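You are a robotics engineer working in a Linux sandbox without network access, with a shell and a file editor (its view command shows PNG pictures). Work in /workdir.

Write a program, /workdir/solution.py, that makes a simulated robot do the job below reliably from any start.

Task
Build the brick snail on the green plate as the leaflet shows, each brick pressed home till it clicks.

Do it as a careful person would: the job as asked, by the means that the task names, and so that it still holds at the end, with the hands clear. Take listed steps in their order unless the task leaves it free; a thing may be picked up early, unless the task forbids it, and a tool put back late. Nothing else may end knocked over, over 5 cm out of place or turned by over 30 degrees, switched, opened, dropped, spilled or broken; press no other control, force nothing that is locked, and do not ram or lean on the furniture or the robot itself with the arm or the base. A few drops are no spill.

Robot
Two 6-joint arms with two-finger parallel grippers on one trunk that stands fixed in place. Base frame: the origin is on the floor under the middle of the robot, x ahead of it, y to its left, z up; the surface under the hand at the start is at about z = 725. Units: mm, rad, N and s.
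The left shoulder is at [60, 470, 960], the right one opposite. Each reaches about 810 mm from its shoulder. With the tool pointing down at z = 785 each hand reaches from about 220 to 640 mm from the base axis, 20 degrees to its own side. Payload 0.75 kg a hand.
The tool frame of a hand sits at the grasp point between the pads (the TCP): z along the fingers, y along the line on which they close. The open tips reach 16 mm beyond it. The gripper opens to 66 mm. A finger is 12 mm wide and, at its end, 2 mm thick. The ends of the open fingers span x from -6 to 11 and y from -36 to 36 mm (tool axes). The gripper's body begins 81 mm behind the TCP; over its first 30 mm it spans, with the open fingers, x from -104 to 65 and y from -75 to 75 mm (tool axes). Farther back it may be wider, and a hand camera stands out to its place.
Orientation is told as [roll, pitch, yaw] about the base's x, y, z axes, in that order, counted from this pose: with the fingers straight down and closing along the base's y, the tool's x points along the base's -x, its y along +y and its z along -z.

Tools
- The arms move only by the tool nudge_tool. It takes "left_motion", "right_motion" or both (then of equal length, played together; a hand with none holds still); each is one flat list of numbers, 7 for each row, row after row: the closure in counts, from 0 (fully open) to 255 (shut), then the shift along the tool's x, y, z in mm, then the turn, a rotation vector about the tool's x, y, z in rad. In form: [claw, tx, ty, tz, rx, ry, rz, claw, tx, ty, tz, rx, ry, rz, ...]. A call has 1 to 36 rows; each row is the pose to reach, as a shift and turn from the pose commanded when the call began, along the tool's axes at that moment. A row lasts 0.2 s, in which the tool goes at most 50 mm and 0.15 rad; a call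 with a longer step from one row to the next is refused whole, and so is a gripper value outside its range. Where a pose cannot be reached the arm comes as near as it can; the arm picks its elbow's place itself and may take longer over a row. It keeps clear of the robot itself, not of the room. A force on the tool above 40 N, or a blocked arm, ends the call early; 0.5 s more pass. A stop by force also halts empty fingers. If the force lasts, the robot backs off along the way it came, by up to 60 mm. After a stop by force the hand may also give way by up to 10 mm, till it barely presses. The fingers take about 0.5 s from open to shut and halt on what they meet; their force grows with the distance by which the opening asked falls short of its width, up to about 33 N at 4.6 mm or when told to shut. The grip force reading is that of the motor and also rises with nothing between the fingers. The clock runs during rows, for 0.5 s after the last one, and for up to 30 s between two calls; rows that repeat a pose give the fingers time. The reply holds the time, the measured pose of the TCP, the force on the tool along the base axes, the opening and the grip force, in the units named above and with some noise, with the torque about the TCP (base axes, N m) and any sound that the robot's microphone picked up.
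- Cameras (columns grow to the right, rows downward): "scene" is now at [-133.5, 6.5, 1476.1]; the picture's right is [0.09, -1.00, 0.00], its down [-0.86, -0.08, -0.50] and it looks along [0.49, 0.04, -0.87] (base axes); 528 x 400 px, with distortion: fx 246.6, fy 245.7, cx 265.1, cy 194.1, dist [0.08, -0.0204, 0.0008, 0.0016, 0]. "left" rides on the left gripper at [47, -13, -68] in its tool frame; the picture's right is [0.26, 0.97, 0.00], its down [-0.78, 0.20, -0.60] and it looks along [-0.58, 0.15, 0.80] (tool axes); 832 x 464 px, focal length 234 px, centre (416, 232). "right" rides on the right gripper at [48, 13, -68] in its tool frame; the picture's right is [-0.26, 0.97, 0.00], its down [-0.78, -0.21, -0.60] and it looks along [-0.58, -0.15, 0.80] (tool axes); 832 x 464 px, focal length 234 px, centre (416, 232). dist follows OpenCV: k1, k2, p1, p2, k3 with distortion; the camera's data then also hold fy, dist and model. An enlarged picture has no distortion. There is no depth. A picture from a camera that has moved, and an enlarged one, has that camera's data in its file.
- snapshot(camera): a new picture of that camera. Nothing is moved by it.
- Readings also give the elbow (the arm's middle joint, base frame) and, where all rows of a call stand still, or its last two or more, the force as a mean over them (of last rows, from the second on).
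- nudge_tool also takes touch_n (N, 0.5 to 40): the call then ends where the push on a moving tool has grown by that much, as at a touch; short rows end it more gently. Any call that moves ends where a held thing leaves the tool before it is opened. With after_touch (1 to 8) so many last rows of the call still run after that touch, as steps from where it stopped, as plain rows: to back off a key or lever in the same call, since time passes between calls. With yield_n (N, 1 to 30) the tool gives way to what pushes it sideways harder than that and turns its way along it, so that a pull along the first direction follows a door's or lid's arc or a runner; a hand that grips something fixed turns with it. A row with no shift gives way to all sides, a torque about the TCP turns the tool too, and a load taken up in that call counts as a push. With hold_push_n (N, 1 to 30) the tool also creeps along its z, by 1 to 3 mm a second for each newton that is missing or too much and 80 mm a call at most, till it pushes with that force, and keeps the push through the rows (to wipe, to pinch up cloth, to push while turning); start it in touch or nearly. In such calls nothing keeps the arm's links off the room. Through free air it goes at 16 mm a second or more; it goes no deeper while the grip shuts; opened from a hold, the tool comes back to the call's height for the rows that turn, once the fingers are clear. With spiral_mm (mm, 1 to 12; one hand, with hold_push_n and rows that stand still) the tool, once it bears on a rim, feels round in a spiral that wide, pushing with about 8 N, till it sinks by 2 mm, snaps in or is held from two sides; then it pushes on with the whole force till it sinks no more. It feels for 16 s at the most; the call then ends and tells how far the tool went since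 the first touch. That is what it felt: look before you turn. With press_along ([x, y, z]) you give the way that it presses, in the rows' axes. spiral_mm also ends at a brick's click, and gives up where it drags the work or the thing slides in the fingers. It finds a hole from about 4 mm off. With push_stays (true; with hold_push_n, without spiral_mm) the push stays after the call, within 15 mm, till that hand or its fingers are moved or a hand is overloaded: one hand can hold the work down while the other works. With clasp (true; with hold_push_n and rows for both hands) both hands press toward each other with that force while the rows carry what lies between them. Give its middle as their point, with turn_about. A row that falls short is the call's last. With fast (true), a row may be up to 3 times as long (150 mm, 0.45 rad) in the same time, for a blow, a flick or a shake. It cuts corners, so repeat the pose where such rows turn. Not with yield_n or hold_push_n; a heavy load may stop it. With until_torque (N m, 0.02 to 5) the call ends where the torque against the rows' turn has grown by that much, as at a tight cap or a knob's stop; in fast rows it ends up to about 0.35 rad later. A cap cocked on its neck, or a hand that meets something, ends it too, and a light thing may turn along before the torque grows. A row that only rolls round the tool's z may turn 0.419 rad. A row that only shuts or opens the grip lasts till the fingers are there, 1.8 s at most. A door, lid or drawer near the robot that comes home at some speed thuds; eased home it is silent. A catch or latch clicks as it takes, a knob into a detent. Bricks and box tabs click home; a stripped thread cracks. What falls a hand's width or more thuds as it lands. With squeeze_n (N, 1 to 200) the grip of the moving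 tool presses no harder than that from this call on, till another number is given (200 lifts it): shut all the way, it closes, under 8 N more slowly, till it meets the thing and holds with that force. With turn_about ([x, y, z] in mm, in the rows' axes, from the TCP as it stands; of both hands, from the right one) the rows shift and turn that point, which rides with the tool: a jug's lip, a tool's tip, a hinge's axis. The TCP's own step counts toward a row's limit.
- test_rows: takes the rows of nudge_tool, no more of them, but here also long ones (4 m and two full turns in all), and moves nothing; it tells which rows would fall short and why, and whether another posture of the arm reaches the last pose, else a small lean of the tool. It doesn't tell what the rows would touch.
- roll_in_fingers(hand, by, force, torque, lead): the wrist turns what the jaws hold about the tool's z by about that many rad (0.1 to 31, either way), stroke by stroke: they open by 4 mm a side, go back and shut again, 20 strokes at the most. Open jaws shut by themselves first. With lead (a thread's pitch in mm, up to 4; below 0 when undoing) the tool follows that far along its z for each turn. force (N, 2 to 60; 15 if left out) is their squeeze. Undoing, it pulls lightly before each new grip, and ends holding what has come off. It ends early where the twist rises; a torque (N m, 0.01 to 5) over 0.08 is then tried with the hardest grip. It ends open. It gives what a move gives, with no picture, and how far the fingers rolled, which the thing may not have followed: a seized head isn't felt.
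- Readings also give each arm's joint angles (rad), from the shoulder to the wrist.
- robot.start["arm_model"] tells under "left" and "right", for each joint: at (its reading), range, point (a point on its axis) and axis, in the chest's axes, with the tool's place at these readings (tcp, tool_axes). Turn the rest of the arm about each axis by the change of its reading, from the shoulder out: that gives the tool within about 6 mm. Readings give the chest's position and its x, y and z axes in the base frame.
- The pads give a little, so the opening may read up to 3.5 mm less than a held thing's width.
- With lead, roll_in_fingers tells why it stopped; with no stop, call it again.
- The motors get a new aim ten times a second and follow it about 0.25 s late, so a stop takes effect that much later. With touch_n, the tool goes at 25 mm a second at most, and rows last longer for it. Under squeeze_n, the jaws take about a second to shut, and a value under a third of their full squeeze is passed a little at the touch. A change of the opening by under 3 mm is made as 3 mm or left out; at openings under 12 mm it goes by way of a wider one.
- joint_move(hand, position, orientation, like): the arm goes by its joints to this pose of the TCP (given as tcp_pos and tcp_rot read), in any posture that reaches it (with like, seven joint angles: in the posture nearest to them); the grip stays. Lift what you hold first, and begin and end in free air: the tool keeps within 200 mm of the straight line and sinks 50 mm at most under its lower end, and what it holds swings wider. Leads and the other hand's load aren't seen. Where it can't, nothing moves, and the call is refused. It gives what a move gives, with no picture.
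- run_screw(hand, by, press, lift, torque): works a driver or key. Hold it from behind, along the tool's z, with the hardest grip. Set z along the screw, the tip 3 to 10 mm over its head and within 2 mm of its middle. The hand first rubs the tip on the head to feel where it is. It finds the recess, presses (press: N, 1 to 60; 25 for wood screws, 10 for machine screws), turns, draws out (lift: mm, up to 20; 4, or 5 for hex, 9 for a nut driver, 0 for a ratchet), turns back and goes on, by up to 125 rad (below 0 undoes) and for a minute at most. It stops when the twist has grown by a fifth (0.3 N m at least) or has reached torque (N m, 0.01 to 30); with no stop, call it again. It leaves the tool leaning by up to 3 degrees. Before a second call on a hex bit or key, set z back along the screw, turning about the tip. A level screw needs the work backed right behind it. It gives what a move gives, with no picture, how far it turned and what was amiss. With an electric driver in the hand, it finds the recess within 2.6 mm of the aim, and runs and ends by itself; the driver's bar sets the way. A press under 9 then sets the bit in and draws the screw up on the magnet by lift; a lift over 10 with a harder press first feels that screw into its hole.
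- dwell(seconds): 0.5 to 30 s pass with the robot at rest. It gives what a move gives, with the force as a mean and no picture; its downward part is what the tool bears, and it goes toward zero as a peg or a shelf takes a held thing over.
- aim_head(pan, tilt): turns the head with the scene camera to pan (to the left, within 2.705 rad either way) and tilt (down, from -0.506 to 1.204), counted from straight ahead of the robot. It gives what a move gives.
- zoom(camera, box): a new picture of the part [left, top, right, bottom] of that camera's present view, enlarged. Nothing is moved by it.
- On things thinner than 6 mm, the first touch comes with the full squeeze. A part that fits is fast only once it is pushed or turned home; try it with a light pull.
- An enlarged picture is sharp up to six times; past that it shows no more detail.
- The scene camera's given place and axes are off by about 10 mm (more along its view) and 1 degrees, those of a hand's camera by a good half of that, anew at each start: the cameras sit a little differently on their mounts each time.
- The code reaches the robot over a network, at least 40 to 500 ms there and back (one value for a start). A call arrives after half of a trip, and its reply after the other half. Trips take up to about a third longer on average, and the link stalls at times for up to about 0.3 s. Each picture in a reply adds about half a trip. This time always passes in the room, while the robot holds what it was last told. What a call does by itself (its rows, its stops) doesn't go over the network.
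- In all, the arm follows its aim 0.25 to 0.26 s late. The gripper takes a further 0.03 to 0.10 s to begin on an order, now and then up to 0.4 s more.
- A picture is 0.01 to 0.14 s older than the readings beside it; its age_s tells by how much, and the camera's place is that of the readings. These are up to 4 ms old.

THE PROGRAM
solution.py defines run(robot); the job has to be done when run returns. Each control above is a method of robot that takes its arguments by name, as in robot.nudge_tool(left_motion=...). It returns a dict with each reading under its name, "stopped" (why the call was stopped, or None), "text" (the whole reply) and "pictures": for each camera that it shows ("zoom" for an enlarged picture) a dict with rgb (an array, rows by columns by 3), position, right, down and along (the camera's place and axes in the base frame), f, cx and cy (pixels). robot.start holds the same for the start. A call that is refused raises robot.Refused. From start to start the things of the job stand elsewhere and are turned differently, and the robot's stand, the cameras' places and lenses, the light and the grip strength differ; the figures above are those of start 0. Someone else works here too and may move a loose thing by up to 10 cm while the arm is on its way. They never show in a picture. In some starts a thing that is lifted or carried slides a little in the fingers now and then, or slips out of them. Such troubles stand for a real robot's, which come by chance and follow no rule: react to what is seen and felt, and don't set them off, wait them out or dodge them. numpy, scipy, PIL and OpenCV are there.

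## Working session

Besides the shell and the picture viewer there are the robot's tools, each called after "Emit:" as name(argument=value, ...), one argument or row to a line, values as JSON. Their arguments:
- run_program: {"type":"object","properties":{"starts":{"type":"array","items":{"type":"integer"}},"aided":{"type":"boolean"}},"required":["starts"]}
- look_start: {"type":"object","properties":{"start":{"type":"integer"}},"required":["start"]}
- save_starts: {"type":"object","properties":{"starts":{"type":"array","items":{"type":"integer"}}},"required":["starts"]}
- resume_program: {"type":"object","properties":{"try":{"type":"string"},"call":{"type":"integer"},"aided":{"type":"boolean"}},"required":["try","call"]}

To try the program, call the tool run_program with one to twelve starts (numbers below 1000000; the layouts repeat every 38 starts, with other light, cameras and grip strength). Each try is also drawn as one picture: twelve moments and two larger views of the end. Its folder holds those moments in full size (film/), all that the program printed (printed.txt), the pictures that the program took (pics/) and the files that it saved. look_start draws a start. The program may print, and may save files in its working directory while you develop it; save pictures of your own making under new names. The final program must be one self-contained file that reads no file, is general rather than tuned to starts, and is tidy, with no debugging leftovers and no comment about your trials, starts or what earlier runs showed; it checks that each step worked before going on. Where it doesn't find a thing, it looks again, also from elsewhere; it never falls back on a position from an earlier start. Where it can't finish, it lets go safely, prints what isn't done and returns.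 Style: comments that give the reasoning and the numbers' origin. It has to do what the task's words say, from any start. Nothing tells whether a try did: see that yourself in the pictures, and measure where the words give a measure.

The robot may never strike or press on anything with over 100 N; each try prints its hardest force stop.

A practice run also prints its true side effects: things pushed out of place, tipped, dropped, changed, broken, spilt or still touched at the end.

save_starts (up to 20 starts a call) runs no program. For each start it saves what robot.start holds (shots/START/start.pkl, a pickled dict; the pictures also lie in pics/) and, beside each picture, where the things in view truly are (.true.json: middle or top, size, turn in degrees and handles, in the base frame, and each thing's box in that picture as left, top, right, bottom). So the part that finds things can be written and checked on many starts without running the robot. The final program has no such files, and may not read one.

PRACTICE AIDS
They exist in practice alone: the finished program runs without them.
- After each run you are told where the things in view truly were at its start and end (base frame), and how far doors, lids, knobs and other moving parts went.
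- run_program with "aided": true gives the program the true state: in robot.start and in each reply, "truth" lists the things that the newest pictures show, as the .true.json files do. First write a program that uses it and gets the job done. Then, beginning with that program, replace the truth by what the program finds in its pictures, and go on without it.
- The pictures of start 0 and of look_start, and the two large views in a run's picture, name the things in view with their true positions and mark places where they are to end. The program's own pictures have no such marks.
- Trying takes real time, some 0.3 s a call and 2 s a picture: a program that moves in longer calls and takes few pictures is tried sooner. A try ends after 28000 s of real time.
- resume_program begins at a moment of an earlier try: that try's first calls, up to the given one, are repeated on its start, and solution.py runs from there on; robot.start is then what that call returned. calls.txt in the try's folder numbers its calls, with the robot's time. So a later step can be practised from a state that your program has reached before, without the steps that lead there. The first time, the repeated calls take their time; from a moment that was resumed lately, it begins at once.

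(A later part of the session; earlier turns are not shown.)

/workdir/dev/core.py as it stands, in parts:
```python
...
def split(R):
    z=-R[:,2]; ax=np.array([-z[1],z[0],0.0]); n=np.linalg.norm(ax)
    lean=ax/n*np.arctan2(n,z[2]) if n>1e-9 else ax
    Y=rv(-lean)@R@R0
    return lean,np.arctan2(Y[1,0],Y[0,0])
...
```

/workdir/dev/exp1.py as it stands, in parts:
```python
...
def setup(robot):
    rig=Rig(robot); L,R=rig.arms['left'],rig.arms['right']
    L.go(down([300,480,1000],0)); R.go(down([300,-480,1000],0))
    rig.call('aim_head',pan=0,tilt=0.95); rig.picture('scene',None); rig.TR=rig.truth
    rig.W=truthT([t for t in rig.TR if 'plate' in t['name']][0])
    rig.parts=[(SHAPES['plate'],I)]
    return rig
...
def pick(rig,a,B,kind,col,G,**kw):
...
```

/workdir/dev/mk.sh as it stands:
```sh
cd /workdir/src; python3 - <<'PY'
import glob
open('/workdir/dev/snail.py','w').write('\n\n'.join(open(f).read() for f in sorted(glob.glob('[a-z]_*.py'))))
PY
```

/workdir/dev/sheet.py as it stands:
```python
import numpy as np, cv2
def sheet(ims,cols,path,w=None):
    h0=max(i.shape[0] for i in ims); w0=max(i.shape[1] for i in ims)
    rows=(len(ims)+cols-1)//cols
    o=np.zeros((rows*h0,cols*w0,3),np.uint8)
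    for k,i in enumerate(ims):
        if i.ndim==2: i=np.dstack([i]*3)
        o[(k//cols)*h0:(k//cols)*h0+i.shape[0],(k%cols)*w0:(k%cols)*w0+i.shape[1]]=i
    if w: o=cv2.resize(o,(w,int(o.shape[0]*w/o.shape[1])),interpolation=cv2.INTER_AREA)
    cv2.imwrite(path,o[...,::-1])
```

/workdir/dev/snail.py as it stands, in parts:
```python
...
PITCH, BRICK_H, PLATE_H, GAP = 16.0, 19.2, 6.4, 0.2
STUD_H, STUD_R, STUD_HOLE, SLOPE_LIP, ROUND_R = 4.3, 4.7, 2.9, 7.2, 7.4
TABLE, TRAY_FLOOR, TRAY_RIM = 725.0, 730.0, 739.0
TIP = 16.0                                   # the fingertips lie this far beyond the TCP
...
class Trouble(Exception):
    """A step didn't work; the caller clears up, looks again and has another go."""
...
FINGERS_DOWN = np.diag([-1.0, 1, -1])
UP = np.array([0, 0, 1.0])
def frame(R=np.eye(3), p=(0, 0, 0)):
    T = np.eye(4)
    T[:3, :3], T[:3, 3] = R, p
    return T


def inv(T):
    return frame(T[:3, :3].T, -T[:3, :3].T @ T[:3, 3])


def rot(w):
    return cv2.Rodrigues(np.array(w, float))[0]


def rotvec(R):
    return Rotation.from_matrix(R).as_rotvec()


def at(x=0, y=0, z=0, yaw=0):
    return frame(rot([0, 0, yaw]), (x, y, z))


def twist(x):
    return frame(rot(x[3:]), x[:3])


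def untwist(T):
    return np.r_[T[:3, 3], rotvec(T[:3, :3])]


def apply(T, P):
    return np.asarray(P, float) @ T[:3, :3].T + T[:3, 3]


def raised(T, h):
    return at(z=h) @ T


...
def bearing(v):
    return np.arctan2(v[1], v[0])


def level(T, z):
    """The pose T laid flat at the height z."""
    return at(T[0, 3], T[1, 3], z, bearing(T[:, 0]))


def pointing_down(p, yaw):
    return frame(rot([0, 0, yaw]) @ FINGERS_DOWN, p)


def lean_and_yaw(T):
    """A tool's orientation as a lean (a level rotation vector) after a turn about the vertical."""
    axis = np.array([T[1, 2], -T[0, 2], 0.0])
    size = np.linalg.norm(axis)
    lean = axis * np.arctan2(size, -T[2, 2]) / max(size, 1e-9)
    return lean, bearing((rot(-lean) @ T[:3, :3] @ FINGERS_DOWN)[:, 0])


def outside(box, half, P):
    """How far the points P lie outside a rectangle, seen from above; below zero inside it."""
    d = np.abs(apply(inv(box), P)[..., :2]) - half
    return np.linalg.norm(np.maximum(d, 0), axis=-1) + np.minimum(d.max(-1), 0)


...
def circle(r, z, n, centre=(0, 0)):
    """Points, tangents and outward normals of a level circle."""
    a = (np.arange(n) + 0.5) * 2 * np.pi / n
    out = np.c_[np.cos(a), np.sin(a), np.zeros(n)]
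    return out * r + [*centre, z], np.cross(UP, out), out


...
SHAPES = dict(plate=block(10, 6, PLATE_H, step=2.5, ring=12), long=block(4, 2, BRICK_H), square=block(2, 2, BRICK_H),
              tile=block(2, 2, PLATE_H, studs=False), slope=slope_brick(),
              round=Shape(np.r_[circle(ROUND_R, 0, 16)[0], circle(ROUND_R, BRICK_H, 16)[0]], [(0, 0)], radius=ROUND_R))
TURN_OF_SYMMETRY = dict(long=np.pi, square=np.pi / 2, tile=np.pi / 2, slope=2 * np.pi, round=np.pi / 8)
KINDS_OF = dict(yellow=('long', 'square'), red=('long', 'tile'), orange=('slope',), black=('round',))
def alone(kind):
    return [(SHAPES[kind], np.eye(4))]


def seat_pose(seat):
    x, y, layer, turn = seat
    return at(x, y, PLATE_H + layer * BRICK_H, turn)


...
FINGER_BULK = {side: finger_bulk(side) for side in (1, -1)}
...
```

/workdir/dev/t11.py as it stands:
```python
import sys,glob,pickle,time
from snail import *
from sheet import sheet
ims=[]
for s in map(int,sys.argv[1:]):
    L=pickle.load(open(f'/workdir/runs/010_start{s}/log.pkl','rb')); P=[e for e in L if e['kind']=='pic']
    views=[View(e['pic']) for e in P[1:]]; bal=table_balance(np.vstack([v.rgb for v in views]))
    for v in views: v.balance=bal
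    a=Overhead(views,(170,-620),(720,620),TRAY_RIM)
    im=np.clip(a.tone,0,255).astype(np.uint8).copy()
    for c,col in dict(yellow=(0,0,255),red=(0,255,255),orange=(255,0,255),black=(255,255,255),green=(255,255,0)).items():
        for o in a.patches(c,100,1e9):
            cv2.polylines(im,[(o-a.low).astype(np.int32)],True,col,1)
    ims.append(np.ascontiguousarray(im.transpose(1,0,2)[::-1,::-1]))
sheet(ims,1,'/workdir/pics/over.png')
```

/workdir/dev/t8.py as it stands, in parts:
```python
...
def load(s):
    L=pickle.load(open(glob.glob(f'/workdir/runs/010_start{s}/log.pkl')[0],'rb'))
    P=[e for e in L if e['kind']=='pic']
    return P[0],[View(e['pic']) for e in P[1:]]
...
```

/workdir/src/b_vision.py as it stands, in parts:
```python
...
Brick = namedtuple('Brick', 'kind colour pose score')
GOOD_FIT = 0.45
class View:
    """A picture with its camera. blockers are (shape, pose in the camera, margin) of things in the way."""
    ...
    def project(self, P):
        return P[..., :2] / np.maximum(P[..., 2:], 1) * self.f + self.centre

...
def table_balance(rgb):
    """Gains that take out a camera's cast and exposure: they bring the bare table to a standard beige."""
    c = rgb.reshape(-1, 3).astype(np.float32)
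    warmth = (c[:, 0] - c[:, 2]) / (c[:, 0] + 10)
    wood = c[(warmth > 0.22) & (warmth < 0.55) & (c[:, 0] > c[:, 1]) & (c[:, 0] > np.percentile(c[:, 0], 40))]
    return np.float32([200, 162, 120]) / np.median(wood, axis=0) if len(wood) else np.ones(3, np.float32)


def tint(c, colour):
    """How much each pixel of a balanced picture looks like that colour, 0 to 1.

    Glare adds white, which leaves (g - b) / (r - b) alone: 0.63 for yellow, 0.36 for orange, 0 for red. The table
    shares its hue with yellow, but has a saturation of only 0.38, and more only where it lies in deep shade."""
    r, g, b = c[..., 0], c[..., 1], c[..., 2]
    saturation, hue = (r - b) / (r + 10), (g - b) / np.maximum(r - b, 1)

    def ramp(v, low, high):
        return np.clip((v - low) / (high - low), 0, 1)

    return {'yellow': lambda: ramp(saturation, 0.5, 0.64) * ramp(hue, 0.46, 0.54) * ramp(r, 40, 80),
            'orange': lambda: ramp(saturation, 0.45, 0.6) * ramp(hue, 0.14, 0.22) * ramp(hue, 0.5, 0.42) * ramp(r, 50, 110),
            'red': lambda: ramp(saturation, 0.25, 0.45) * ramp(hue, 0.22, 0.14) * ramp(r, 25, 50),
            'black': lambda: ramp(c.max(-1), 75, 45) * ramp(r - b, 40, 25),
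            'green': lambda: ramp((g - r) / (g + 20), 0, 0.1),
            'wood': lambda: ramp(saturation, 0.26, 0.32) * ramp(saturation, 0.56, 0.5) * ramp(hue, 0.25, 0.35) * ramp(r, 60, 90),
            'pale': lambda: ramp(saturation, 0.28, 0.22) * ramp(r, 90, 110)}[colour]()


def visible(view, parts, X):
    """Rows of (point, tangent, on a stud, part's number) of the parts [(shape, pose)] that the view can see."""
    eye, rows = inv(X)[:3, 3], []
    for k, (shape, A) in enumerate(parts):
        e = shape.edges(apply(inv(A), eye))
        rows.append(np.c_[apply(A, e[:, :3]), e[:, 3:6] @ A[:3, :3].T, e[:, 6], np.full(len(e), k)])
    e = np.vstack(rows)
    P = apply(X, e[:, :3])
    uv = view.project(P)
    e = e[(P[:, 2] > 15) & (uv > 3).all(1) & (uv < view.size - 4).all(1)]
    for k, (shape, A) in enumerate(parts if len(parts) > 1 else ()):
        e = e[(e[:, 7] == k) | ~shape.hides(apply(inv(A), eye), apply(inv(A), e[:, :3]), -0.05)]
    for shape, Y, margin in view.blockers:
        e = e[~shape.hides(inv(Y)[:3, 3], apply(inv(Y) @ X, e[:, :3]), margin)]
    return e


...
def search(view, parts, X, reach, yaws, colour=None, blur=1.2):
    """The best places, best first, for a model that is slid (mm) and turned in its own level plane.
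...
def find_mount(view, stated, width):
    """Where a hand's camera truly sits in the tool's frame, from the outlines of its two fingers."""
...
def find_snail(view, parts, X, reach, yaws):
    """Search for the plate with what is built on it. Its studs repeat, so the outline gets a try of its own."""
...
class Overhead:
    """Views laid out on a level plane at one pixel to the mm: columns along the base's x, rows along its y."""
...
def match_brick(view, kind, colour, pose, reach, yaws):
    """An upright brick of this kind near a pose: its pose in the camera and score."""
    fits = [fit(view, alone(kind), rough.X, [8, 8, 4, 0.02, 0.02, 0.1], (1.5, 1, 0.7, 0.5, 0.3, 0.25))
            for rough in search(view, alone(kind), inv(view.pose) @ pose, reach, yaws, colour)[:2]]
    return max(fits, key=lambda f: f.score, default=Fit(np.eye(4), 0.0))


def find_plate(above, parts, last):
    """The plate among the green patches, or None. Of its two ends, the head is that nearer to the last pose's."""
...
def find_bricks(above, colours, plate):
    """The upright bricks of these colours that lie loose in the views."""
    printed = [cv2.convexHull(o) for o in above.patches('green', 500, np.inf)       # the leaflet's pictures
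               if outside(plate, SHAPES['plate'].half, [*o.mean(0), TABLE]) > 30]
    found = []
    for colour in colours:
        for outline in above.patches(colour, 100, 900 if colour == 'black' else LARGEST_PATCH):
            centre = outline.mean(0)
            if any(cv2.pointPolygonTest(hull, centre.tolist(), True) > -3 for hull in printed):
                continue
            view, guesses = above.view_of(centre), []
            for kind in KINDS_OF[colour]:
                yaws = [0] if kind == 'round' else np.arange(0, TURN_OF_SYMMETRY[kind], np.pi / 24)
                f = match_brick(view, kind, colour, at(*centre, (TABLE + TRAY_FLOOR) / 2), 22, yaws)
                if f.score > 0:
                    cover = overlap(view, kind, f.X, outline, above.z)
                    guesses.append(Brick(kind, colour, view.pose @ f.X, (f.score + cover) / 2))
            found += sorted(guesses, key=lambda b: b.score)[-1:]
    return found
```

View /workdir/pics/over.png

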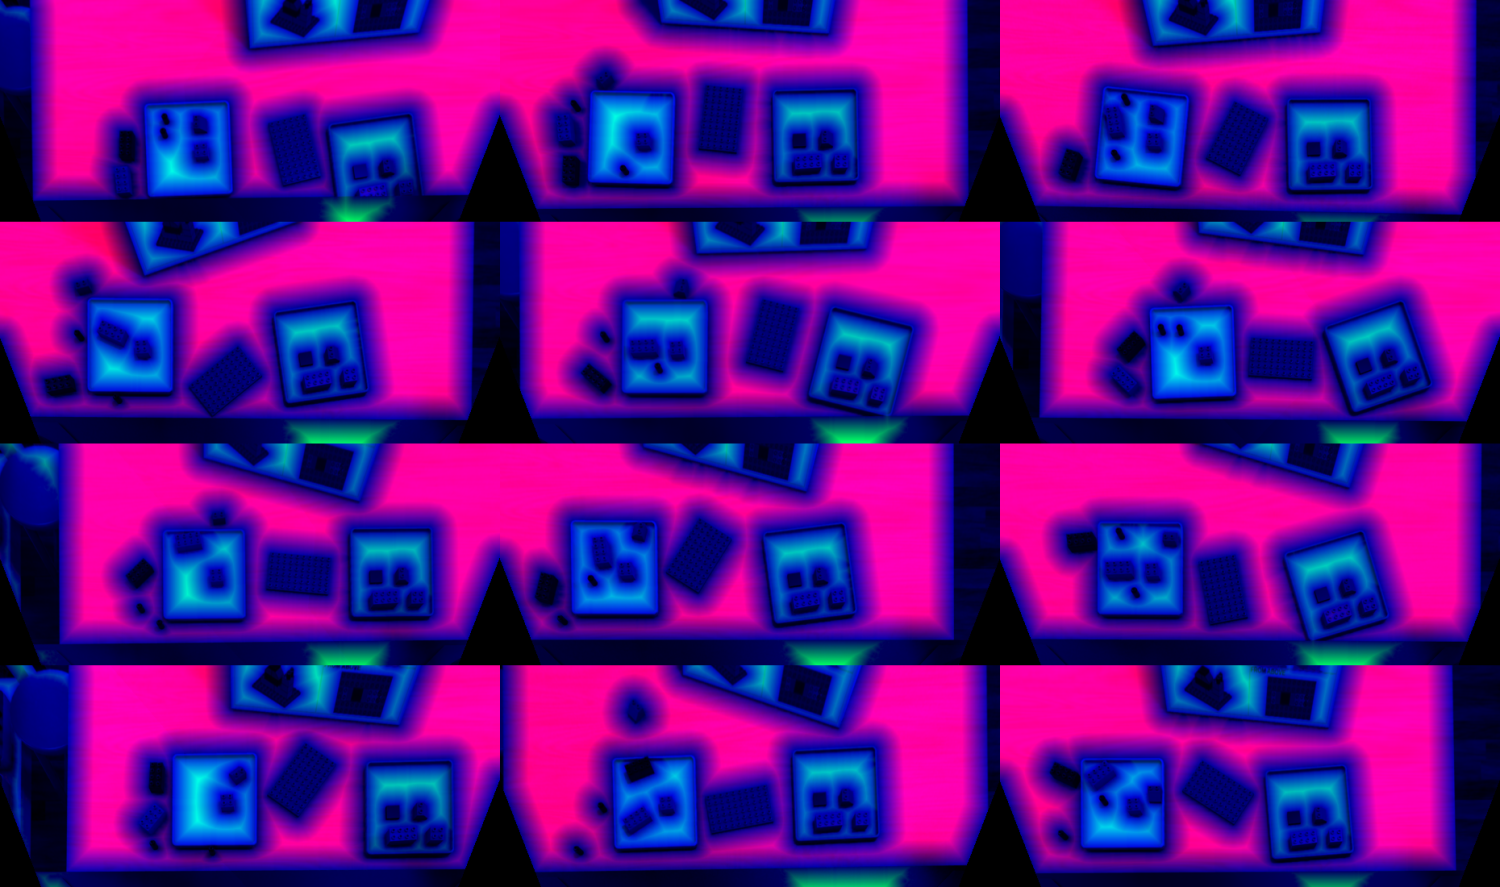

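```bash
cd /workdir/dev; python3 t11.py 8 10; python3 -c "
import cv2
im=cv2.imread('/workdir/pics/over.png'); cv2.imwrite('/workdir/pics/over.png',cv2.hconcat([cv2.resize(im[200:540,150:600],None,fx=1.6,fy=1.6),cv2.resize(im[750:1090,650:1100],None,fx=1.6,fy=1.6)]))"
```

```text
(no output)
```

View /workdir/pics/over.png

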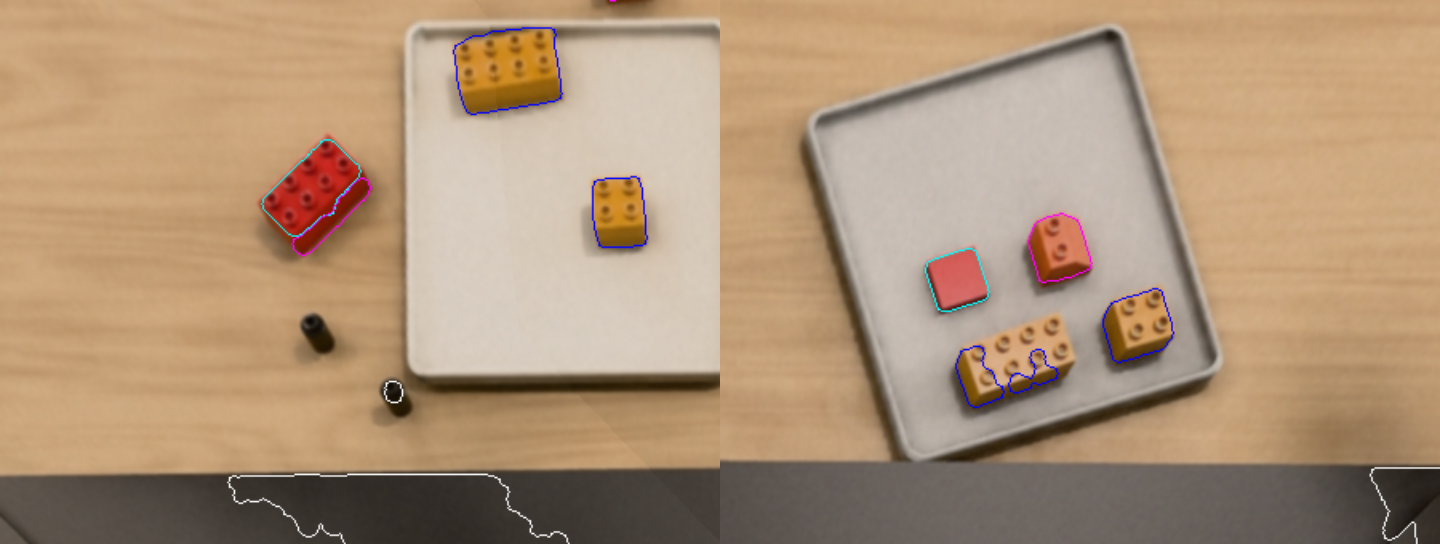

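```bash
cd /workdir/src; python3 - <<'E'
s=open('b_vision.py').read()
a=s.index("    Glare adds white, which"); b=s.index("def visible(")
s=s[:a]+'''    Glare adds white light, which leaves (g - b) / (r - b) alone when it is taken of the light, the squares of the
    values: 0.45 for yellow, 0.19 for orange, 0.02 for red. The table shares its hue with yellow, but has a
    saturation of only 0.38, and more only where it lies in deep shade."""
    r, g, b = c[..., 0], c[..., 1], c[..., 2]
    saturation, hue = (r - b) / (r + 10), (g * g - b * b) / np.maximum(r * r - b * b, 1)

    def ramp(v, low, high):
        return np.clip((v - low) / (high - low), 0, 1)

    return {'yellow': lambda: ramp(saturation, 0.5, 0.64) * ramp(hue, 0.26, 0.34) * ramp(r, 40, 80),
            'orange': lambda: ramp(saturation, 0.45, 0.6) * ramp(hue, 0.06, 0.1) * ramp(hue, 0.32, 0.26) * ramp(r, 50, 110),
            'red': lambda: ramp(saturation, 0.25, 0.45) * ramp(hue, 0.1, 0.06) * ramp(r, 25, 50),
            'black': lambda: ramp(c.max(-1), 75, 45) * ramp(r - b, 55, 35),
            'green': lambda: ramp((g - r) / (g + 20), 0, 0.1),
            'wood': lambda: ramp(saturation, 0.26, 0.32) * ramp(saturation, 0.56, 0.5) * ramp(hue, 0.2, 0.3) * ramp(r, 60, 90),
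            'pale': lambda: ramp(saturation, 0.28, 0.22) * ramp(r, 90, 110)}[colour]()


'''+s[b:]
open('b_vision.py','w').write(s)
E
cd ../dev; sh mk.sh; sed -i 's/W=find_plate(above,alone(.plate.),None)/W=find_plate(above,alone("plate"),None)\n    for v in views: v.pose=raised(v.pose,TABLE-W[2,3])\n    W=level(W,TABLE); above=Overhead(views,(170,-620),(720,620),TRAY_RIM)/' t10.py; python3 t10.py | cut -c1-200
```

```text
0 4.8s off [5.6 5. ] 725.0 [ 0. -0.  0.]
    lo 0.47 d3 y1 | lo 0.78 d6 y0 | lo 0.74 d6 y0 | sl 0.77 d5 y0 | sl 0.81 d0 y0 | ti 0.91 d3 y1 | sq 0.79 d1 y1 | sq 0.70 d5 y0 | ro 0.72 d2 y0 | ro 0.72 d2 y0
    extra [('slope', [702.0, -106.0], 0.42), ('round', [715.0, 604.0], 0.42)]
2 5.6s off [-14.7  -1.4] 725.0 [ 0. -0.  0.]
    lo 0.77 d4 y0 | lo 0.73 d3 y0 | lo 0.78 d3 y0 | sl 0.78 d4 y0 | sl 0.80 d3 y0 | ti 0.88 d3 y0 | sq 0.81 d1 y0 | sq 0.76 d5 y0 | ro 0.78 d4 y0 | ro 0.77 d1 y0
    extra []
3 6.1s off [-24.   17.7] 725.0 [ 0. -0.  0.]
    lo 0.76 d0 y-1 | lo 0.78 d10 y-1 | lo 0.80 d10 y-1 | sl 0.76 d3 y0 | sl 0.80 d7 y-1 | ti 0.89 d2 y-1 | sq 0.82 d8 y0 | sq 0.78 d3 y0 | ro 0.78 d10 y0 | ro 0.74 d11 y0
    extra [('slope', [354.0, -582.0], 0.5), ('slope', [711.0, 155.0], 0.4), ('slope', [305.0, -581.0], 0.37)]
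4 4.3s off [ 11.5 -17.4] 725.0 [ 0. -0.  0.]
    lo 0.75 d2 y0 | lo 0.82 d5 y0 | lo 0.80 d2 y0 | sl 0.79 d2 y0 | sl 0.80 d4 y0 | ti 0.89 d1 y0 | sq 0.81 d4 y0 | sq 0.76 d2 y0 | ro 0.63 d0 y0 | ro 0.80 d2 y0
    extra [('tile', [710.0, 187.0], 0.36), ('round', [177.0, 510.0], 0.53)]
5 4.7s off [ 13.3 -14. ] 725.0 [ 0. -0.  0.]
    lo 0.69 d2 y0 | lo 0.78 d3 y0 | lo 0.76 d4 y0 | sl 0.76 d4 y0 | sl 0.75 d2 y0 | ti 0.88 d3 y0 | sq 0.81 d3 y1 | sq 0.72 d3 y0 | ro 0.73 d3 y0 | ro 0.73 d5 y0
    extra []
6 4.4s off [ 5.6 -7.1] 725.0 [ 0. -0.  0.]
    lo 0.75 d2 y0 | lo 0.76 d4 y-1 | lo 0.79 d3 y-1 | sl 0.78 d2 y0 | sl 0.79 d4 y0 | ti 0.94 d2 y0 | sq 0.81 d4 y0 | sq 0.79 d3 y0 | ro 0.77 d4 y0 | ro 0.76 d3 y0
    extra []
8 3.9s off [13.6  3. ] 725.0 [ 0. -0.  0.]
    lo 0.75 d6 y0 | lo 0.79 d0 y0 | lo 0.76 d4 y0 | sl 0.77 d5 y1 | sl 0.72 d5 y0 | ti 0.90 d5 y1 | sq 0.80 d0 y0 | sq 0.75 d6 y0 | ro 0.73 d4 y0 | ro 0.69 d5 y0
    extra [('round', [178.0, -519.0], 0.38)]
9 4.1s off [13.6 21.9] 725.0 [ 0. -0.  0.]
    lo 0.74 d2 y0 | lo 0.80 d3 y0 | lo 0.80 d2 y0 | sl 0.76 d1 y0 | sl 0.78 d4 y0 | ti 0.91 d1 y0 | sq 0.80 d2 y0 | sq 0.77 d2 y0 | ro 0.76 d2 y0 | ro 0.78 d3 y0
    extra []
10 4.3s off [8.1 7.7] 725.0 [ 0. -0.  0.]
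    lo 0.73 d1 y0 | lo 0.81 d4 y0 | lo 0.75 d1 y0 | sl 0.82 d0 y0 | sl 0.80 d4 y0 | ti 0.93 d0 y0 | sq 0.82 d3 y0 | sq 0.77 d0 y0 | ro 0.75 d5 y0 | ro 0.74 d4 y0
    extra [('slope', [388.0, -596.0], 0.48)]
12 5.9s off [-14.5 -27.8] 725.0 [ 0. -0.  0.]
    lo 0.76 d5 y0 | lo 0.78 d2 y0 | lo 0.76 d5 y0 | sl 0.77 d7 y0 | sl 0.83 d1 y-1 | ti 0.93 d6 y0 | sq 0.82 d1 y0 | sq 0.76 d8 y0 | ro 0.59 d1 y0 | ro 0.75 d3 y0
    extra [('tile', [716.0, 629.0], 0.42), ('slope', [426.0, 619.0], 0.41), ('slope', [695.0, -60.0], 0.41), ('round', [719.0, 531.0], 0.43), ('round', [689.0, -101.0], 0.36)]
14 4.6s off [-2.2 -6.8] 725.0 [ 0. -0.  0.]
    lo 0.74 d7 y0 | lo 0.81 d1 y0 | lo 0.77 d2 y0 | sl 0.76 d8 y0 | sl 0.79 d7 y0 | ti 0.87 d6 y1 | sq 0.80 d1 y1 | sq 0.74 d8 y0 | ro 0.69 d8 y0 | ro 0.77 d7 y0
    extra [('tile', [439.0, -622.0], 0.35), ('slope', [399.0, -623.0], 0.35)]
16 5.1s off [-10.4   9.6] 725.0 [ 0. -0.  0.]
    lo 0.77 d5 y0 | lo 0.78 d2 y0 | lo 0.76 d3 y0 | sl 0.77 d4 y0 | sl 0.81 d2 y0 | ti 0.90 d4 y0 | sq 0.81 d2 y0 | sq 0.76 d5 y0 | ro 0.74 d3 y0 | ro 0.77 d1 y0
    extra [('long', [420.0, -557.0], 0.36), ('slope', [709.0, 117.0], 0.39)]
```

```bash
cd /workdir; head -c 1500 runs/010_start0/printed.txt; echo; grep -h "STOP\|TEXT" runs/00[5-9]*/printed.txt | sort | uniq -c | sort -rn | cut -c1-330 | head -12; python3 - <<'E'
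import pickle,glob
for s in range(0,20,3):
    st=pickle.load(open(f'/workdir/shots/{s}/start.pkl','rb'))
    print(s,{k:[x for x in v if x not in('rgb','position','right','down','along','cx','cy')] for k,v in st['pictures'].items()})
print(st['arm_model']['left'])
import json; print(json.load(open(glob.glob('/workdir/shots/3/pics/*scene.true.json')[0]))[:3] if isinstance(json.load(open(glob.glob('/workdir/shots/3/pics/*scene.true.json')[0])),list) else '')
E
sed -n 320,326p dev/vis.py
```

```text
0 745  290:ok 270:ok 250:ok 230:Xright hand would fall short: row 3 (row 3: the arm would meet the robot's body; short by 15.0 mm and 0.0 rad; no clear posture reaches the last pose from here; it does with the tool turned by [-0.192,
0 765  290:ok 270:ok 250:ok 230:ok 210:ok 190:Xright hand would fall short: row 3 (row 3: the arm would meet the robot's body; short by 52.0 mm and 0.0 rad; no clear posture reaches the last pose from here; it does with the tool turned by [0.0, 0.
1.57 745  290:ok 270:ok 250:ok 230:Xright hand would fall short: row 3 (row 3: the arm would meet the robot's body; short by 42.0 mm and 0.0 rad; no clear posture reaches the last pose from here; it does with the tool turned by [0.0, 0.
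1.57 765  290:ok 270:ok 250:ok 230:Xright hand would fall short: row 3 (row 3: the arm would meet the robot's body; short by 24.0 mm and 0.0 rad; no clear posture reaches the last pose from here; it does with the tool turned by [-0.192,
3.0 745  290:ok 270:ok 250:ok 230:ok 210:ok 190:Xright hand would fall short: row 3 (row 3: the arm would meet the robot's body; short by 81.0 mm and 0.0 rad; no clear posture reaches the last pose from here; it does with the tool turned by [-0.314,
3.0 765  290:ok 270:ok 250:ok 230:ok 210:ok 190:Xright hand would fall short: row 3 (row 3: the arm would meet the robot's body; short by 61.0 mm and 0.0 rad; no clear posture reaches the last pose from here; it does with the tool turned by [-0.314,
                                            
      1   TEXT 27 ['the right tool went since the first touch: [4.0, -9.1, -0.6]']
      1   TEXT 25 ['the right tool went since the first touch: [-9.3, 4.5, -0.4]']
      1   TEXT 24 ['the right tool went since the first touch: [2.9, -9.8, -1.0]']
      1   TEXT 128 ['stops so far: 3, the hardest at 54 N', 'stopped in row 2 (right hand): the force on the tool passed its limit at 42 N (the readings are from after the stop); the commanded pose is now the measured one']
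      1   TEXT 127 ['stops so far: 3, the hardest at 47 N', 'stopped in row 2 (right hand): the force on the tool passed its limit at 43 N (the readings are from after the stop); the commanded pose is now the measured one']
      1   TEXT 127 ['stops so far: 2, the hardest at 54 N']
      1   TEXT 126 ['stops so far: 2, the hardest at 54 N']
      1   TEXT 126 ['stops so far: 2, the hardest at 47 N']
      1   TEXT 126 ['stops so far: 1, the hardest at 40 N']
      1   TEXT 125 ['stops so far: 2, the hardest at 54 N']
      1   TEXT 125 ['stops so far: 2, the hardest at 47 N']
      1   TEXT 125 ['stops so far: 1, the hardest at 40 N']
0 {'scene': ['f', 'fy', 'dist', 'model', 'age_s'], 'right': ['f', 'age_s'], 'left': ['f', 'age_s']}
3 {'scene': ['f', 'fy', 'dist', 'model', 'age_s'], 'right': ['f', 'age_s'], 'left': ['f', 'age_s']}
6 {'scene': ['f', 'fy', 'dist', 'model', 'age_s'], 'right': ['f', 'age_s'], 'left': ['f', 'age_s']}
9 {'scene': ['f', 'fy', 'dist', 'model', 'age_s'], 'right': ['f', 'age_s'], 'left': ['f', 'age_s']}
12 {'scene': ['f', 'fy', 'dist', 'model', 'age_s'], 'right': ['f', 'age_s'], 'left': ['f', 'age_s']}
15 {'scene': ['f', 'fy', 'dist', 'model', 'age_s'], 'right': ['f', 'age_s'], 'left': ['f', 'age_s']}
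18 {'scene': ['f', 'fy', 'dist', 'model', 'age_s'], 'right': ['f', 'age_s'], 'left': ['f', 'age_s']}
{'at': [0.92607, 0.39951, 0.0, 1.28386, -0.00175, 1.47498, 0.92502], 'range': [[-3.05433, 3.05433], [-1.81514, 1.22173], [0.0, 0.0], [0.03491, 3.10669], [-3.05433, 3.05433], [-1.8326, 2.19911], [-3.05433, 3.05433]], 'point': [[60.0, 470.0, -48.1], [60.0, 470.0, 0.0], [60.0, 470.0, 0.0], [163.1, 332.9, 253.2], [282.5, 174.0, 230.8], [342.2, 94.6, 219.5], [341.3, 96.1, 114.8]], 'axis': [[0.0, 0.0, -1.0], [0.7993, 0.6009, 0.0], [0.0, 0.0, 0.0], [0.7993, 0.6009, 0.0], [-0.5971, 0.7943, 0.1123], [0.7994, 0.6008, 0.0017], [0.0087, -0.0144, 0.9999]], 'slides': [False, False, False, False, False, False, False], 'tcp': [340.5, 97.5, 19.8], 'tool_axes': [[-1.0, 0.0005, 0.0079], [0.0006, 0.9999, 0.0144], [-0.0079, 0.0144, -0.9999]]}

    return dict(yellow=up(sat, 0.5, 0.7) * up(hue, 0.45, 0.55), orange=up(sat, 0.4, 0.6) * up(hue, 0.12, 0.2) * up(hue, 0.55, 0.45),
                red=up(sat, 0.25, 0.45) * up(hue, 0.2, 0.12), black=up(c.max(2) / level, 0.5, 0.3))
KIND={'yellow two-by-four brick':('long','yellow'),'red two-by-four brick':('long','red'),'orange two-by-two sloped brick':('slope','orange'),
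 'red two-by-two building tile':('tile','red'),'yellow two-by-two brick':('square','yellow'),'black round brick':('round','black')}
```

```bash
cd /workdir/src; cat > c_arm.py <<'E'
# ---------------------------------------------------------------- the arms

JOINTS = [0, 1, 3, 4, 5, 6]                  # the third of the seven readings is no joint
WRIST = 200.0                                # from the TCP back to the wrist's centre
REACH = 592.0                                # from shoulder to wrist: 606 with a straight elbow, which has no give left
OPEN = 65.8

# Friction and weight keep a joint off its command. These are reading minus command after a move up the joint's
# scale and after one down it, set a quarter closer together than they measure, so that moves fall short rather than
# overshoot. STIFFNESS (N mm / rad) is the torque that the readings show for each rad of that lag.
LAG = np.array([[-1.5, -2, -6.5, -5, 0, -0.5], [2.5, 31, -2.5, -1, 5, 3.5]]) * 1e-3
STIFFNESS = np.array([45, 240, 300, 10, 50, 10]) * 1e3

Load = namedtuple('Load', 'kind colour pose')        # a held brick, with its pose in the tool's frame


class Arm:
    """One arm with its hand and camera. q is what the joints read, cmd what they are told, q + offset where they are."""

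    def __init__(self, rig, name):
        self.rig, self.name, start = rig, name, rig.robot.start
        model, chest = start['arm_model'][name], frame(np.transpose(start['chest axes']), start['chest position'])
        self.zero, self.points = np.array(model['at'])[JOINTS], apply(chest, model['point'])[JOINTS]
        self.axes = np.array(model['axis'])[JOINTS] @ chest[:3, :3].T
        self.axes /= np.linalg.norm(self.axes, axis=1)[:, None]
        self.tool = chest @ frame(Rotation.from_matrix(np.transpose(model['tool_axes'])).as_matrix(), model['tcp'])
        self.shoulder = self.points[1]
        self.offset, self.sights, self.claw, self.load, self.parked = np.zeros(6), [], 0, None, False
        self.read(start)
        self.cmd, self.balance = self.q, np.ones(3, np.float32)
        self.mount = self.stated_mount = inv(self.fk(self.q)) @ View(start['pictures'][name]).pose

    def read(self, reply):
        R = Rotation.from_euler('xyz', reply[self.name + '_tcp_rot']).as_matrix() @ FINGERS_DOWN
        self.q = self.ik(frame(R, reply[self.name + '_tcp_pos']), np.array(reply[self.name + '_joint angles'])[JOINTS])
        self.width, self.force = reply[self.name + '_gripper_width'], reply[self.name + '_wrist_force'][2]

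    def chain(self, q):
        """The tool's pose and its Jacobian."""
        T, axes, points = np.eye(4), [], []
        for axis, point, angle in zip(self.axes, self.points, q - self.zero):
            axes.append(T[:3, :3] @ axis)
            points.append(apply(T, point))
            R = rot(axis * angle)
            T = T @ frame(R, point - R @ point)
        T = T @ self.tool
        return T, np.c_[np.cross(axes, T[:3, 3] - points), axes].T

    def fk(self, q):
        return self.chain(q)[0]

    def ik(self, goal, q):
        weight = np.array([1, 1, 1, WRIST, WRIST, WRIST])
        for _ in range(40):
            T, J = self.chain(q)
            error, J = weight * np.r_[goal[:3, 3] - T[:3, 3], rotvec(goal[:3, :3] @ T[:3, :3].T)], weight[:, None] * J
            if np.linalg.norm(error) < 0.005:
                break
            step = np.linalg.solve(J.T @ J + np.eye(6), J.T @ error)
            q = q + step * min(1, 0.4 / np.abs(step).max())
        return q

    @property
    def pose(self):
        return self.fk(self.q + self.offset)

    def stretch(self, T):
        """From the shoulder to the wrist, with the tool at T."""
        return T[:3, 3] - WRIST * T[:3, 2] - self.shoulder

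    def strain(self, T):
        """How awkward a pose is: 0 at ease, about 4 at the end of the reach or of the last joint's range."""
        stretch = self.stretch(T)
        reach, roll = np.linalg.norm(stretch), abs(wrap(lean_and_yaw(T)[1] - bearing(stretch)))
        if not 200 < reach < REACH or roll > 2.75:               # the last joint ends at 3.05
            return np.inf
        return (max(reach - 540, 0) / 25) ** 2 + (max(roll - 2.15, 0) / 0.3) ** 2

    def within_reach(self, T):
        """The pose T, drawn level toward the shoulder if it lies too far out."""
        stretch = self.stretch(T)
        most = np.sqrt(max((REACH + 4) ** 2 - stretch[2] ** 2, 1))
        return at(*stretch[:2] * min(most / np.linalg.norm(stretch[:2]) - 1, 0)) @ T

    def line(self, A, B, step=40.0):
        """Poses on the straight way from A to B. The hand turns the way round that the last joint's range allows."""
        (lean_a, yaw_a), (lean_b, yaw_b) = lean_and_yaw(A), lean_and_yaw(B)
        yaw_a, yaw_b = (out + wrap(yaw - out) for yaw, out in ((yaw_a, bearing(self.stretch(A))), (yaw_b, bearing(self.stretch(B)))))
        way, turn = B[:3, 3] - A[:3, 3], np.hypot(yaw_b - yaw_a, np.linalg.norm(lean_b - lean_a))
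        n = int(max(np.linalg.norm(way) / step, turn / 0.135)) + 1
        return [frame(rot(lean_a + (lean_b - lean_a) * t) @ rot([0, 0, yaw_a + (yaw_b - yaw_a) * t]) @ FINGERS_DOWN,
                      A[:3, 3] + way * t) for t in np.arange(1, n + 1) / n]

    def rows(self, origin, aims):
        return [round(float(v), 6) for T in aims for v in (self.claw, *untwist(inv(origin) @ T))]

    def play(self, aims, pressing=False):
        """Command these poses in turn. Only a press may be stopped by force."""
        origin, queue = self.fk(self.cmd), []
        for a, b in zip([origin] + aims, aims):                   # a row may go 50 mm and 0.15 rad
            d = untwist(inv(a) @ b)
            n = int(max(np.linalg.norm(d[:3]) / 48, np.linalg.norm(d[3:]) / 0.145)) + 1
            queue += [a @ twist(d * i / n) for i in range(1, n + 1)]
        self.parked = False
        while queue:
            batch, queue = queue[:21], queue[21:]                 # 21 rows stay within half a turn
            reply = self.rig.call('nudge_tool', **{self.name + '_motion': self.rows(origin, batch)})
            if reply['stopped']:
                self.cmd = self.q
                if not pressing or 'force' not in reply['stopped']:
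                    raise Trouble(reply['stopped'])
                break
            for origin in batch:
                self.cmd = self.ik(origin, self.cmd)
        if self.load and not self.holds():
            raise Trouble('the brick has left the fingers')

    def go(self, *goals, step=40.0):
        """Move through free air by way of these poses, with each joint's lag made up for."""
        path = [T for A, B in zip((self.pose,) + goals, goals) for T in self.line(A, B, step)]
        path[-1:] = self.line(([self.pose] + path)[-2], path[-1], 20.0)        # ease off, or the joints overshoot
        self.cmd = self.q - np.clip(self.q - self.cmd, *LAG)
        q, cmd, aims = self.q, self.cmd, []
        for T in path:
            wanted = self.ik(self.within_reach(T), q + self.offset) - self.offset
            moves = np.abs(wanted - q) > 0.001
            cmd = np.where(moves, wanted - np.where(wanted > q, *LAG), cmd)
            q = np.where(moves, wanted, q)
            aims.append(self.fk(cmd))
        self.play(aims)

    def shift(self, way):
        """A short step without any turn. While no joint has to reverse, this is exact to about 0.3 mm."""
        here = self.q + self.offset
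        there = self.fk(self.cmd + self.ik(at(*way) @ self.pose, here) - here)
        aim = self.fk(self.cmd)
        n = int(np.linalg.norm(way) / 4) + 1
        self.play([at(*(there[:3, 3] - aim[:3, 3]) * i / n) @ aim for i in range(1, n + 1)])

    def push(self, force, point):
        """Bring the force read on the tool to this value, pressing straight down at a point.

        A command that simply lies lower would also push sideways, as the joints aren't equally soft, and drag the
        plate. So each joint is wound up by just the torque that it has to bear."""
        T, J = self.chain(self.q + self.offset)
        lever = (J[:3].T + np.cross(J[3:].T, point - T[:3, 3]))[:, 2]
        wind = -lever * (force - self.force) / STIFFNESS
        self.play([self.fk(self.cmd + wind * t) for t in (0.5, 1)], pressing=True)

    def grip(self, opening):
        claw = int(np.clip(round(255 * (1 - opening / OPEN)), 0, 255))
        if claw != self.claw:
            self.claw = claw
            self.play([self.fk(self.cmd)])

    def holds(self):
        return abs(self.width - 2 * SHAPES[self.load.kind].half[1] + 1) < 3.5        # the pads give about 1 mm

    def clear_of_body(self, T):
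        """Whether the robot would let the tool come down to T. Its platform ends at about x = 160."""
        if T[0, 3] > 300:
            return True
        above = self.within_reach(raised(T, 90))
        rows = self.rows(self.pose, self.line(self.pose, above)[::-3][::-1] + [raised(T, -8)])
        return 'fall short' not in self.rig.call('test_rows', **{self.name + '_motion': rows})['text']

    def look(self, centre=None, radius=None):
        """The hand camera's view, enlarged round a point if one is given."""
        box = None
        if centre is not None:
            picture = self.rig.robot.start['pictures'][self.name]
            middle, p = np.array([picture['cx'], picture['cy']]), apply(inv(self.pose @ self.mount), centre)
            half = middle * min(radius * picture['f'] / p[2] / middle[1], 1)
            spot = np.clip(p[:2] / p[2] * picture['f'] + middle, half, 2 * middle - half)
            box = np.r_[spot - half, spot + half]
        view = self.rig.picture(self.name, box)
        self.q = self.ik(view.pose @ inv(self.stated_mount), self.q)
        view.pose, view.balance = self.pose @ self.mount, self.balance
        view.blockers = [(FINGER_BULK[side], inv(self.mount) @ at(y=side * self.width / 2), 1.5) for side in (1, -1)]
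        return view

    def learn(self, X):
        """Correct the joints' offsets by a sight of the plate, which is known to lie flat on the table."""
        self.sights.append((self.q, self.mount @ X))

        def errors(offset):
            plates = np.array([self.fk(q + offset) @ Y for q, Y in self.sights[-6:]])
            usual = [0.015, 0.015, 0.025, 0.04, 0.04, 0.06]      # the tool is told to be 2 to 6 degrees off
            return np.r_[plates[:, :2, 2].ravel() / 0.005, (plates[:, 2, 3] - TABLE) / 1.5, offset / usual]

        self.offset = least_squares(errors, self.offset, x_scale=0.02).x


class Rig:
    """The robot: keeps both arms' readings up to date and counts the clicks that it hears."""

    def __init__(self, robot):
        self.robot, self.clicks = robot, 0
        self.arms = [Arm(self, 'left'), Arm(self, 'right')]

    def call(self, control, **arguments):
        try:
            reply = getattr(self.robot, control)(**arguments)
        except self.robot.Refused as refusal:
            raise Trouble(f'{control} was refused: {refusal}') from None
        if 'left_tcp_pos' in reply:
            for arm in self.arms:
                arm.read(reply)
        self.clicks += sum(line.count('click') for line in reply['text'].splitlines() if line.startswith('heard'))
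        return reply

    def picture(self, camera, box=None):
        if box is None:
            return View(self.call('snapshot', camera=camera)['pictures'][camera])
        return View(self.call('zoom', camera=camera, box=[float(v) for v in box])['pictures']['zoom'])
E
cat > d_builder.py <<'E'
# ---------------------------------------------------------------- choosing how to move a brick

# One leg of a brick's way: the tool's pose at the pick, how the brick then sits in the hand, and the spot where it is
# set down for another leg (None if it goes to its seat).
Leg = namedtuple('Leg', 'cost arm brick grasp held spot')
PITCHES, ROLLS = np.radians([0, 12, -12, 24, -24]), np.radians([0, 10, -10, 18, -18])
PLAY = 11.0                                  # the fingers open this much wider than a brick, to fit between neighbours
SURE = 0.57                                  # true bricks score 0.6 to 0.9 in find_bricks, shadows and floor less


def grasp_of(kind, turn, pitch=0.0, roll=0.0):
    """The tool's pose in a brick's frame. The tips hold its upper half, which keeps them above the trays' rims."""
    tips = (1.2 if kind == 'tile' else 9.0) + 4.8 * abs(np.sin(pitch))
    return at(z=tips, yaw=turn) @ frame(FINGERS_DOWN @ rot([0, pitch, 0]) @ rot([roll, 0, 0])) @ at(z=-TIP)


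def pick_turns(kind):
    return np.arange(0, 2 * np.pi - 0.01, dict(slope=np.pi, round=np.pi / 4).get(kind, TURN_OF_SYMMETRY[kind]))


def seat_turns(kind, turn):
    """The fingers go down on both sides of the snail's wall; for an eye, before and behind it, clear of the other."""
    return [turn] if kind == 'slope' else np.array([0, np.pi]) + (np.pi / 2 if kind == 'round' else 0)


def hand_points(opening):
    """Points on the fingers, the camera and the gripper's body (tool axes), from the measures given for them."""
    fingers = [(x * across, side * (opening / 2 + y), z) for x in (-1, 1) for side in (-1, 1)
               for across, y, z in ((5, 1, TIP), (9, 7, 4), (14, 15, -14), (26, 28, -42))]
    camera = product((30, 65), (-30, 0, 30), [-50])
    body = product(np.linspace(-104, 65, 7), np.linspace(-75, 75, 6), [-81])
    return np.array([*fingers, *camera, *body])


def crowding(T, kind, things):
    """How deep (mm) the open hand at T would reach into the things [(shape, pose)], with 3 mm to spare."""
    P, depth = apply(T, hand_points(2 * SHAPES[kind].half[1] + PLAY)), 0.0
    for shape, pose in things:
        if np.linalg.norm(pose[:2, 3] - T[:2, 3]) < 150:
            under = pose[2, 3] + shape.top + STUD_H - P[:, 2]
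            depth = max(depth, 3 + np.minimum(under, -outside(pose, shape.half, P)).max())
    return depth


# ---------------------------------------------------------------- the job

TABLE_AREA = (170, -620), (720, 620)         # all of the table that the arms can reach
TOUCH = STUD_H + 0.9                         # the last height over the seat at which a brick is still steered


class Builder:
    def __init__(self, robot):
        self.rig = Rig(robot)
        self.arms = self.rig.arms
        self.parts = alone('plate')          # the snail so far, in the plate's frame
        self.plate, self.bricks, self.room, self.scene_error = None, [], {}, np.zeros(3)

    # ---- getting about

    def snail(self):
        return [(shape, self.plate @ A) for shape, A in self.parts]

    def travel(self, arm, goal):
        """Straight up, across above the loose bricks and the snail, and straight down to the goal."""
        for other in self.arms:
            if other is not arm:
                self.park(other)

        def lifted(T):
            tops = [TRAY_FLOOR + BRICK_H]
            if self.plate is not None:                           # the snail counts in full from 50 mm off
                tops += [pose[2, 3] + shape.top - max(outside(pose, shape.half, T[:3, 3]) - 50, 0) for shape, pose in self.snail()]
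            return raised(T, max(max(tops) + 50 - T[2, 3], 0))    # a held brick hangs 26 mm under the TCP

        start = lifted(arm.pose)
        arm.go(start, *map(lifted, arm.line(start, goal)), goal)

    def park(self, arm):
        """Out to the arm's own side, where it hides nothing from the scene camera and is in nobody's way."""
        if not arm.parked:
            arm.go(raised(arm.pose, max(870 - arm.pose[2, 3], 0)), pointing_down([300, arm.shoulder[1], 1000], 0))
            arm.parked = True

    # ---- finding things

    def survey(self):
        """Find the plate, the loose bricks and the free room with the scene camera."""
        for arm in self.arms:
            self.park(arm)
        self.rig.call('aim_head', pan=0.0, tilt=0.95)
        whole, views = self.rig.picture('scene'), []
        for y in (320, 0, -320):                                 # three enlargements span the table
            middle, half = whole.project(apply(inv(whole.pose), [410, y, TABLE])), 0.33 * whole.f * whole.size / whole.size[0]
            views.append(self.rig.picture('scene', np.r_[middle - half, middle + half]))
        balance = table_balance(np.vstack([view.rgb for view in views]))
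        for view in views:
            view.pose, view.balance = at(*-self.scene_error) @ view.pose, balance
        plate = find_plate(Overhead(views, *TABLE_AREA, TABLE + PLATE_H), self.parts, self.plate)
        if plate is None:
            raise Trouble("the plate isn't to be seen")
        self.plate = level(plate, TABLE)
        for view in views:                                       # the plate's size tells the camera's true height
            view.pose = raised(view.pose, TABLE - plate[2, 3])
            self.hide_snail(view)
        above = Overhead(views, *TABLE_AREA, TRAY_RIM - 5)
        self.bricks = find_bricks(above, KINDS_OF, self.plate)
        self.room = {TABLE: above.room('wood'), TRAY_FLOOR: above.room('pale') - 10}       # less a tray's rim

    def hide_snail(self, view, margin=1.5):
        view.blockers = view.blockers + [(shape, inv(view.pose) @ pose, margin) for shape, pose in self.snail()[1:]]

    def calibrate(self):
        """Each hand looks at its fingers and at the plate, which then ties the scene camera to the arms."""
        plates = []
        for arm in self.arms:
            out = self.plate[:3, 3] - arm.shoulder
            p = arm.shoulder + out * min(1, 520 / np.hypot(*out[:2]))
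            self.travel(arm, pointing_down([*p[:2], TABLE + 130], bearing(out)))
            view = arm.look()
            arm.balance = table_balance(view.rgb)
            mount, score = find_mount(view, arm.stated_mount, arm.width)
            if score < 0.6:
                raise Trouble(f"the {arm.name} camera doesn't make out its fingers")
            arm.mount = mount
            plates.append(self.find_snail_again(arm, arm.look()))
        error = self.plate[:3, 3] - np.mean(plates, axis=0)[:3, 3]
        if np.linalg.norm(error) < 50:                           # more than that, and the plate was moved meanwhile
            self.scene_error += error

    def find_snail_again(self, arm, view):
        """The plate's pose from a wide view. It may have been moved by 100 mm."""
        X = inv(view.pose) @ level(self.plate, TABLE)
        found = find_snail(view, self.parts, X, 45, np.radians([-5, 0, 5]))
        if found.score < 0.55:
            found = max(found, find_snail(view, self.parts, X, 130, np.radians(np.arange(-45, 46, 4))), key=lambda f: f.score)
        if found.score < GOOD_FIT:
            raise Trouble("the hand's camera doesn't find the plate")
        arm.learn(found.X)
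        view.pose = arm.pose @ arm.mount
        return view.pose @ found.X

    def look_round(self, view, colour):
        """Put what a hand's view shows of one colour in the place of what was known there."""
        self.hide_snail(view)
        centre = view.pose[:2, 3].round()
        above = Overhead([view], centre - 260, centre + 260, TRAY_RIM)
        for new in find_bricks(above, [colour], self.plate):
            if new.score > SURE:
                self.bricks = [b for b in self.bricks if np.linalg.norm(b.pose[:2, 3] - new.pose[:2, 3]) > 14 or b.colour != colour] + [new]

    def scout(self, kind, colour):
        """Look for a brick with the hands' cameras, also back toward the platform, which hides a strip of table."""
        for arm in self.arms:
            side = np.sign(arm.shoulder[1])
            for x, y, yaw in ((330, 330, 2.2), (330, 120, 1.5), (420, 300, 0)):
                self.travel(arm, pointing_down([x, side * y, TABLE + 170], -side * yaw))
                self.look_round(arm.look(), colour)
                if any(b[:2] == (kind, colour) and b.score > SURE for b in self.bricks):
                    return

    def forget(self, brick):
        self.bricks = [b for b in self.bricks if b is not brick]

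    # ---- planning

    def picks(self, brick, rolls=ROLLS):
        """Ways to take a brick as (cost, arm, turn, pitch, roll). A lean gains reach, but is worse to press with."""
        things = self.snail() + [(SHAPES[b.kind], b.pose) for b in self.bricks if b is not brick]
        for arm, turn, pitch, roll in product(self.arms, pick_turns(brick.kind), PITCHES, rolls):
            T = brick.pose @ grasp_of(brick.kind, turn, pitch, roll)
            cost = arm.strain(T) + 10 * abs(pitch) + (6 + 20 * abs(roll) if roll else 0)
            if cost < np.inf:
                yield cost + crowding(T, brick.kind, things) / 2, arm, turn, pitch, roll

    def seatings(self, arm, kind, seat, turn, pitch):
        """Ways to set a brick on its seat as (cost, its pose in the hand)."""
        grasps = [grasp_of(kind, t, pitch) for t in seat_turns(kind, turn)]
        return [(2 * arm.strain(level(self.plate, TABLE) @ seat @ G), inv(G)) for G in grasps]

    def direct_legs(self, brick, seat, rolls=ROLLS):
        for cost, arm, turn, pitch, roll in self.picks(brick, rolls):
            for more, held in self.seatings(arm, brick.kind, seat, turn, pitch):
                yield Leg(cost + more, arm, brick, grasp_of(brick.kind, turn, pitch, roll), held, None)

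    def spots(self, kind, near):
        """A few free places for a brick, as (x, y, z), those with the least near(place) first."""
        need, places = np.linalg.norm(SHAPES[kind].half) + 22, []
        for (z, room), x, y in product(self.room.items(), range(275, 560, 15), range(-450, 451, 15)):
            p, spare = np.array([x, y, z]), room[y - TABLE_AREA[0][1], x - TABLE_AREA[0][0]] - need
            if spare > -12 and all(np.linalg.norm(b.pose[:3, 3] - p) > need + SHAPES[b.kind].half[0] for b in self.bricks):
                places.append((near(p) + max(-spare, 0) / 2, p))
        chosen = []
        for _, p in sorted(places, key=lambda place: place[0]):
            if len(chosen) < 4 and all(np.linalg.norm(p - other) > 40 for other in chosen):
                chosen.append(p)
        return chosen

    def relay_legs(self, brick, seat):
        """First legs to a spot that both arms reach, from where the brick can go on to its seat."""
        picks = sorted(self.picks(brick), key=lambda pick: pick[0])[:30]
        shared = self.spots(brick.kind, lambda p: sum(arm.strain(pointing_down(p + TIP * UP, 0)) for arm in self.arms)
                            if abs(p[1]) < 70 else 50 + abs(p[1]) / 10)
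        for p, yaw in product(shared, np.arange(0, TURN_OF_SYMMETRY[brick.kind] - 0.01, np.pi / 4)):
            onward = min((leg.cost for leg in self.direct_legs(brick._replace(pose=at(*p, yaw)), seat, [0])), default=np.inf)
            for (cost, arm, turn, pitch, roll), spin in product(picks, np.arange(0, 2 * np.pi - 0.01, max(TURN_OF_SYMMETRY[brick.kind], np.pi / 4))):
                spot, G = at(*p, yaw + spin), grasp_of(brick.kind, turn, pitch)
                cost += 7 + onward + arm.strain(spot @ G)         # a second pick is worth a fair lean
                if cost < np.inf:
                    cost += crowding(spot @ G, brick.kind, self.snail()) / 2
                yield Leg(cost, arm, brick, grasp_of(brick.kind, turn, pitch, roll), inv(G), spot)

    def plan(self, kind, colour, seat):
        """The best next leg for any brick of this kind, or None."""
        bricks = [b for b in self.bricks if b[:2] == (kind, colour)]
        bricks = [b for b in bricks if b.score > SURE] or bricks
        legs = [leg for b in bricks for leg in self.direct_legs(b, seat)]
        legs += [leg for b in bricks for leg in self.relay_legs(b, seat)]
        tested = set()
        for leg in sorted((leg for leg in legs if leg.cost < np.inf), key=lambda leg: leg.cost):
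            T = leg.brick.pose @ leg.grasp
            if T.tobytes() not in tested:
                tested.add(T.tobytes())
                for other in self.arms:
                    if other is not leg.arm:
                        self.park(other)
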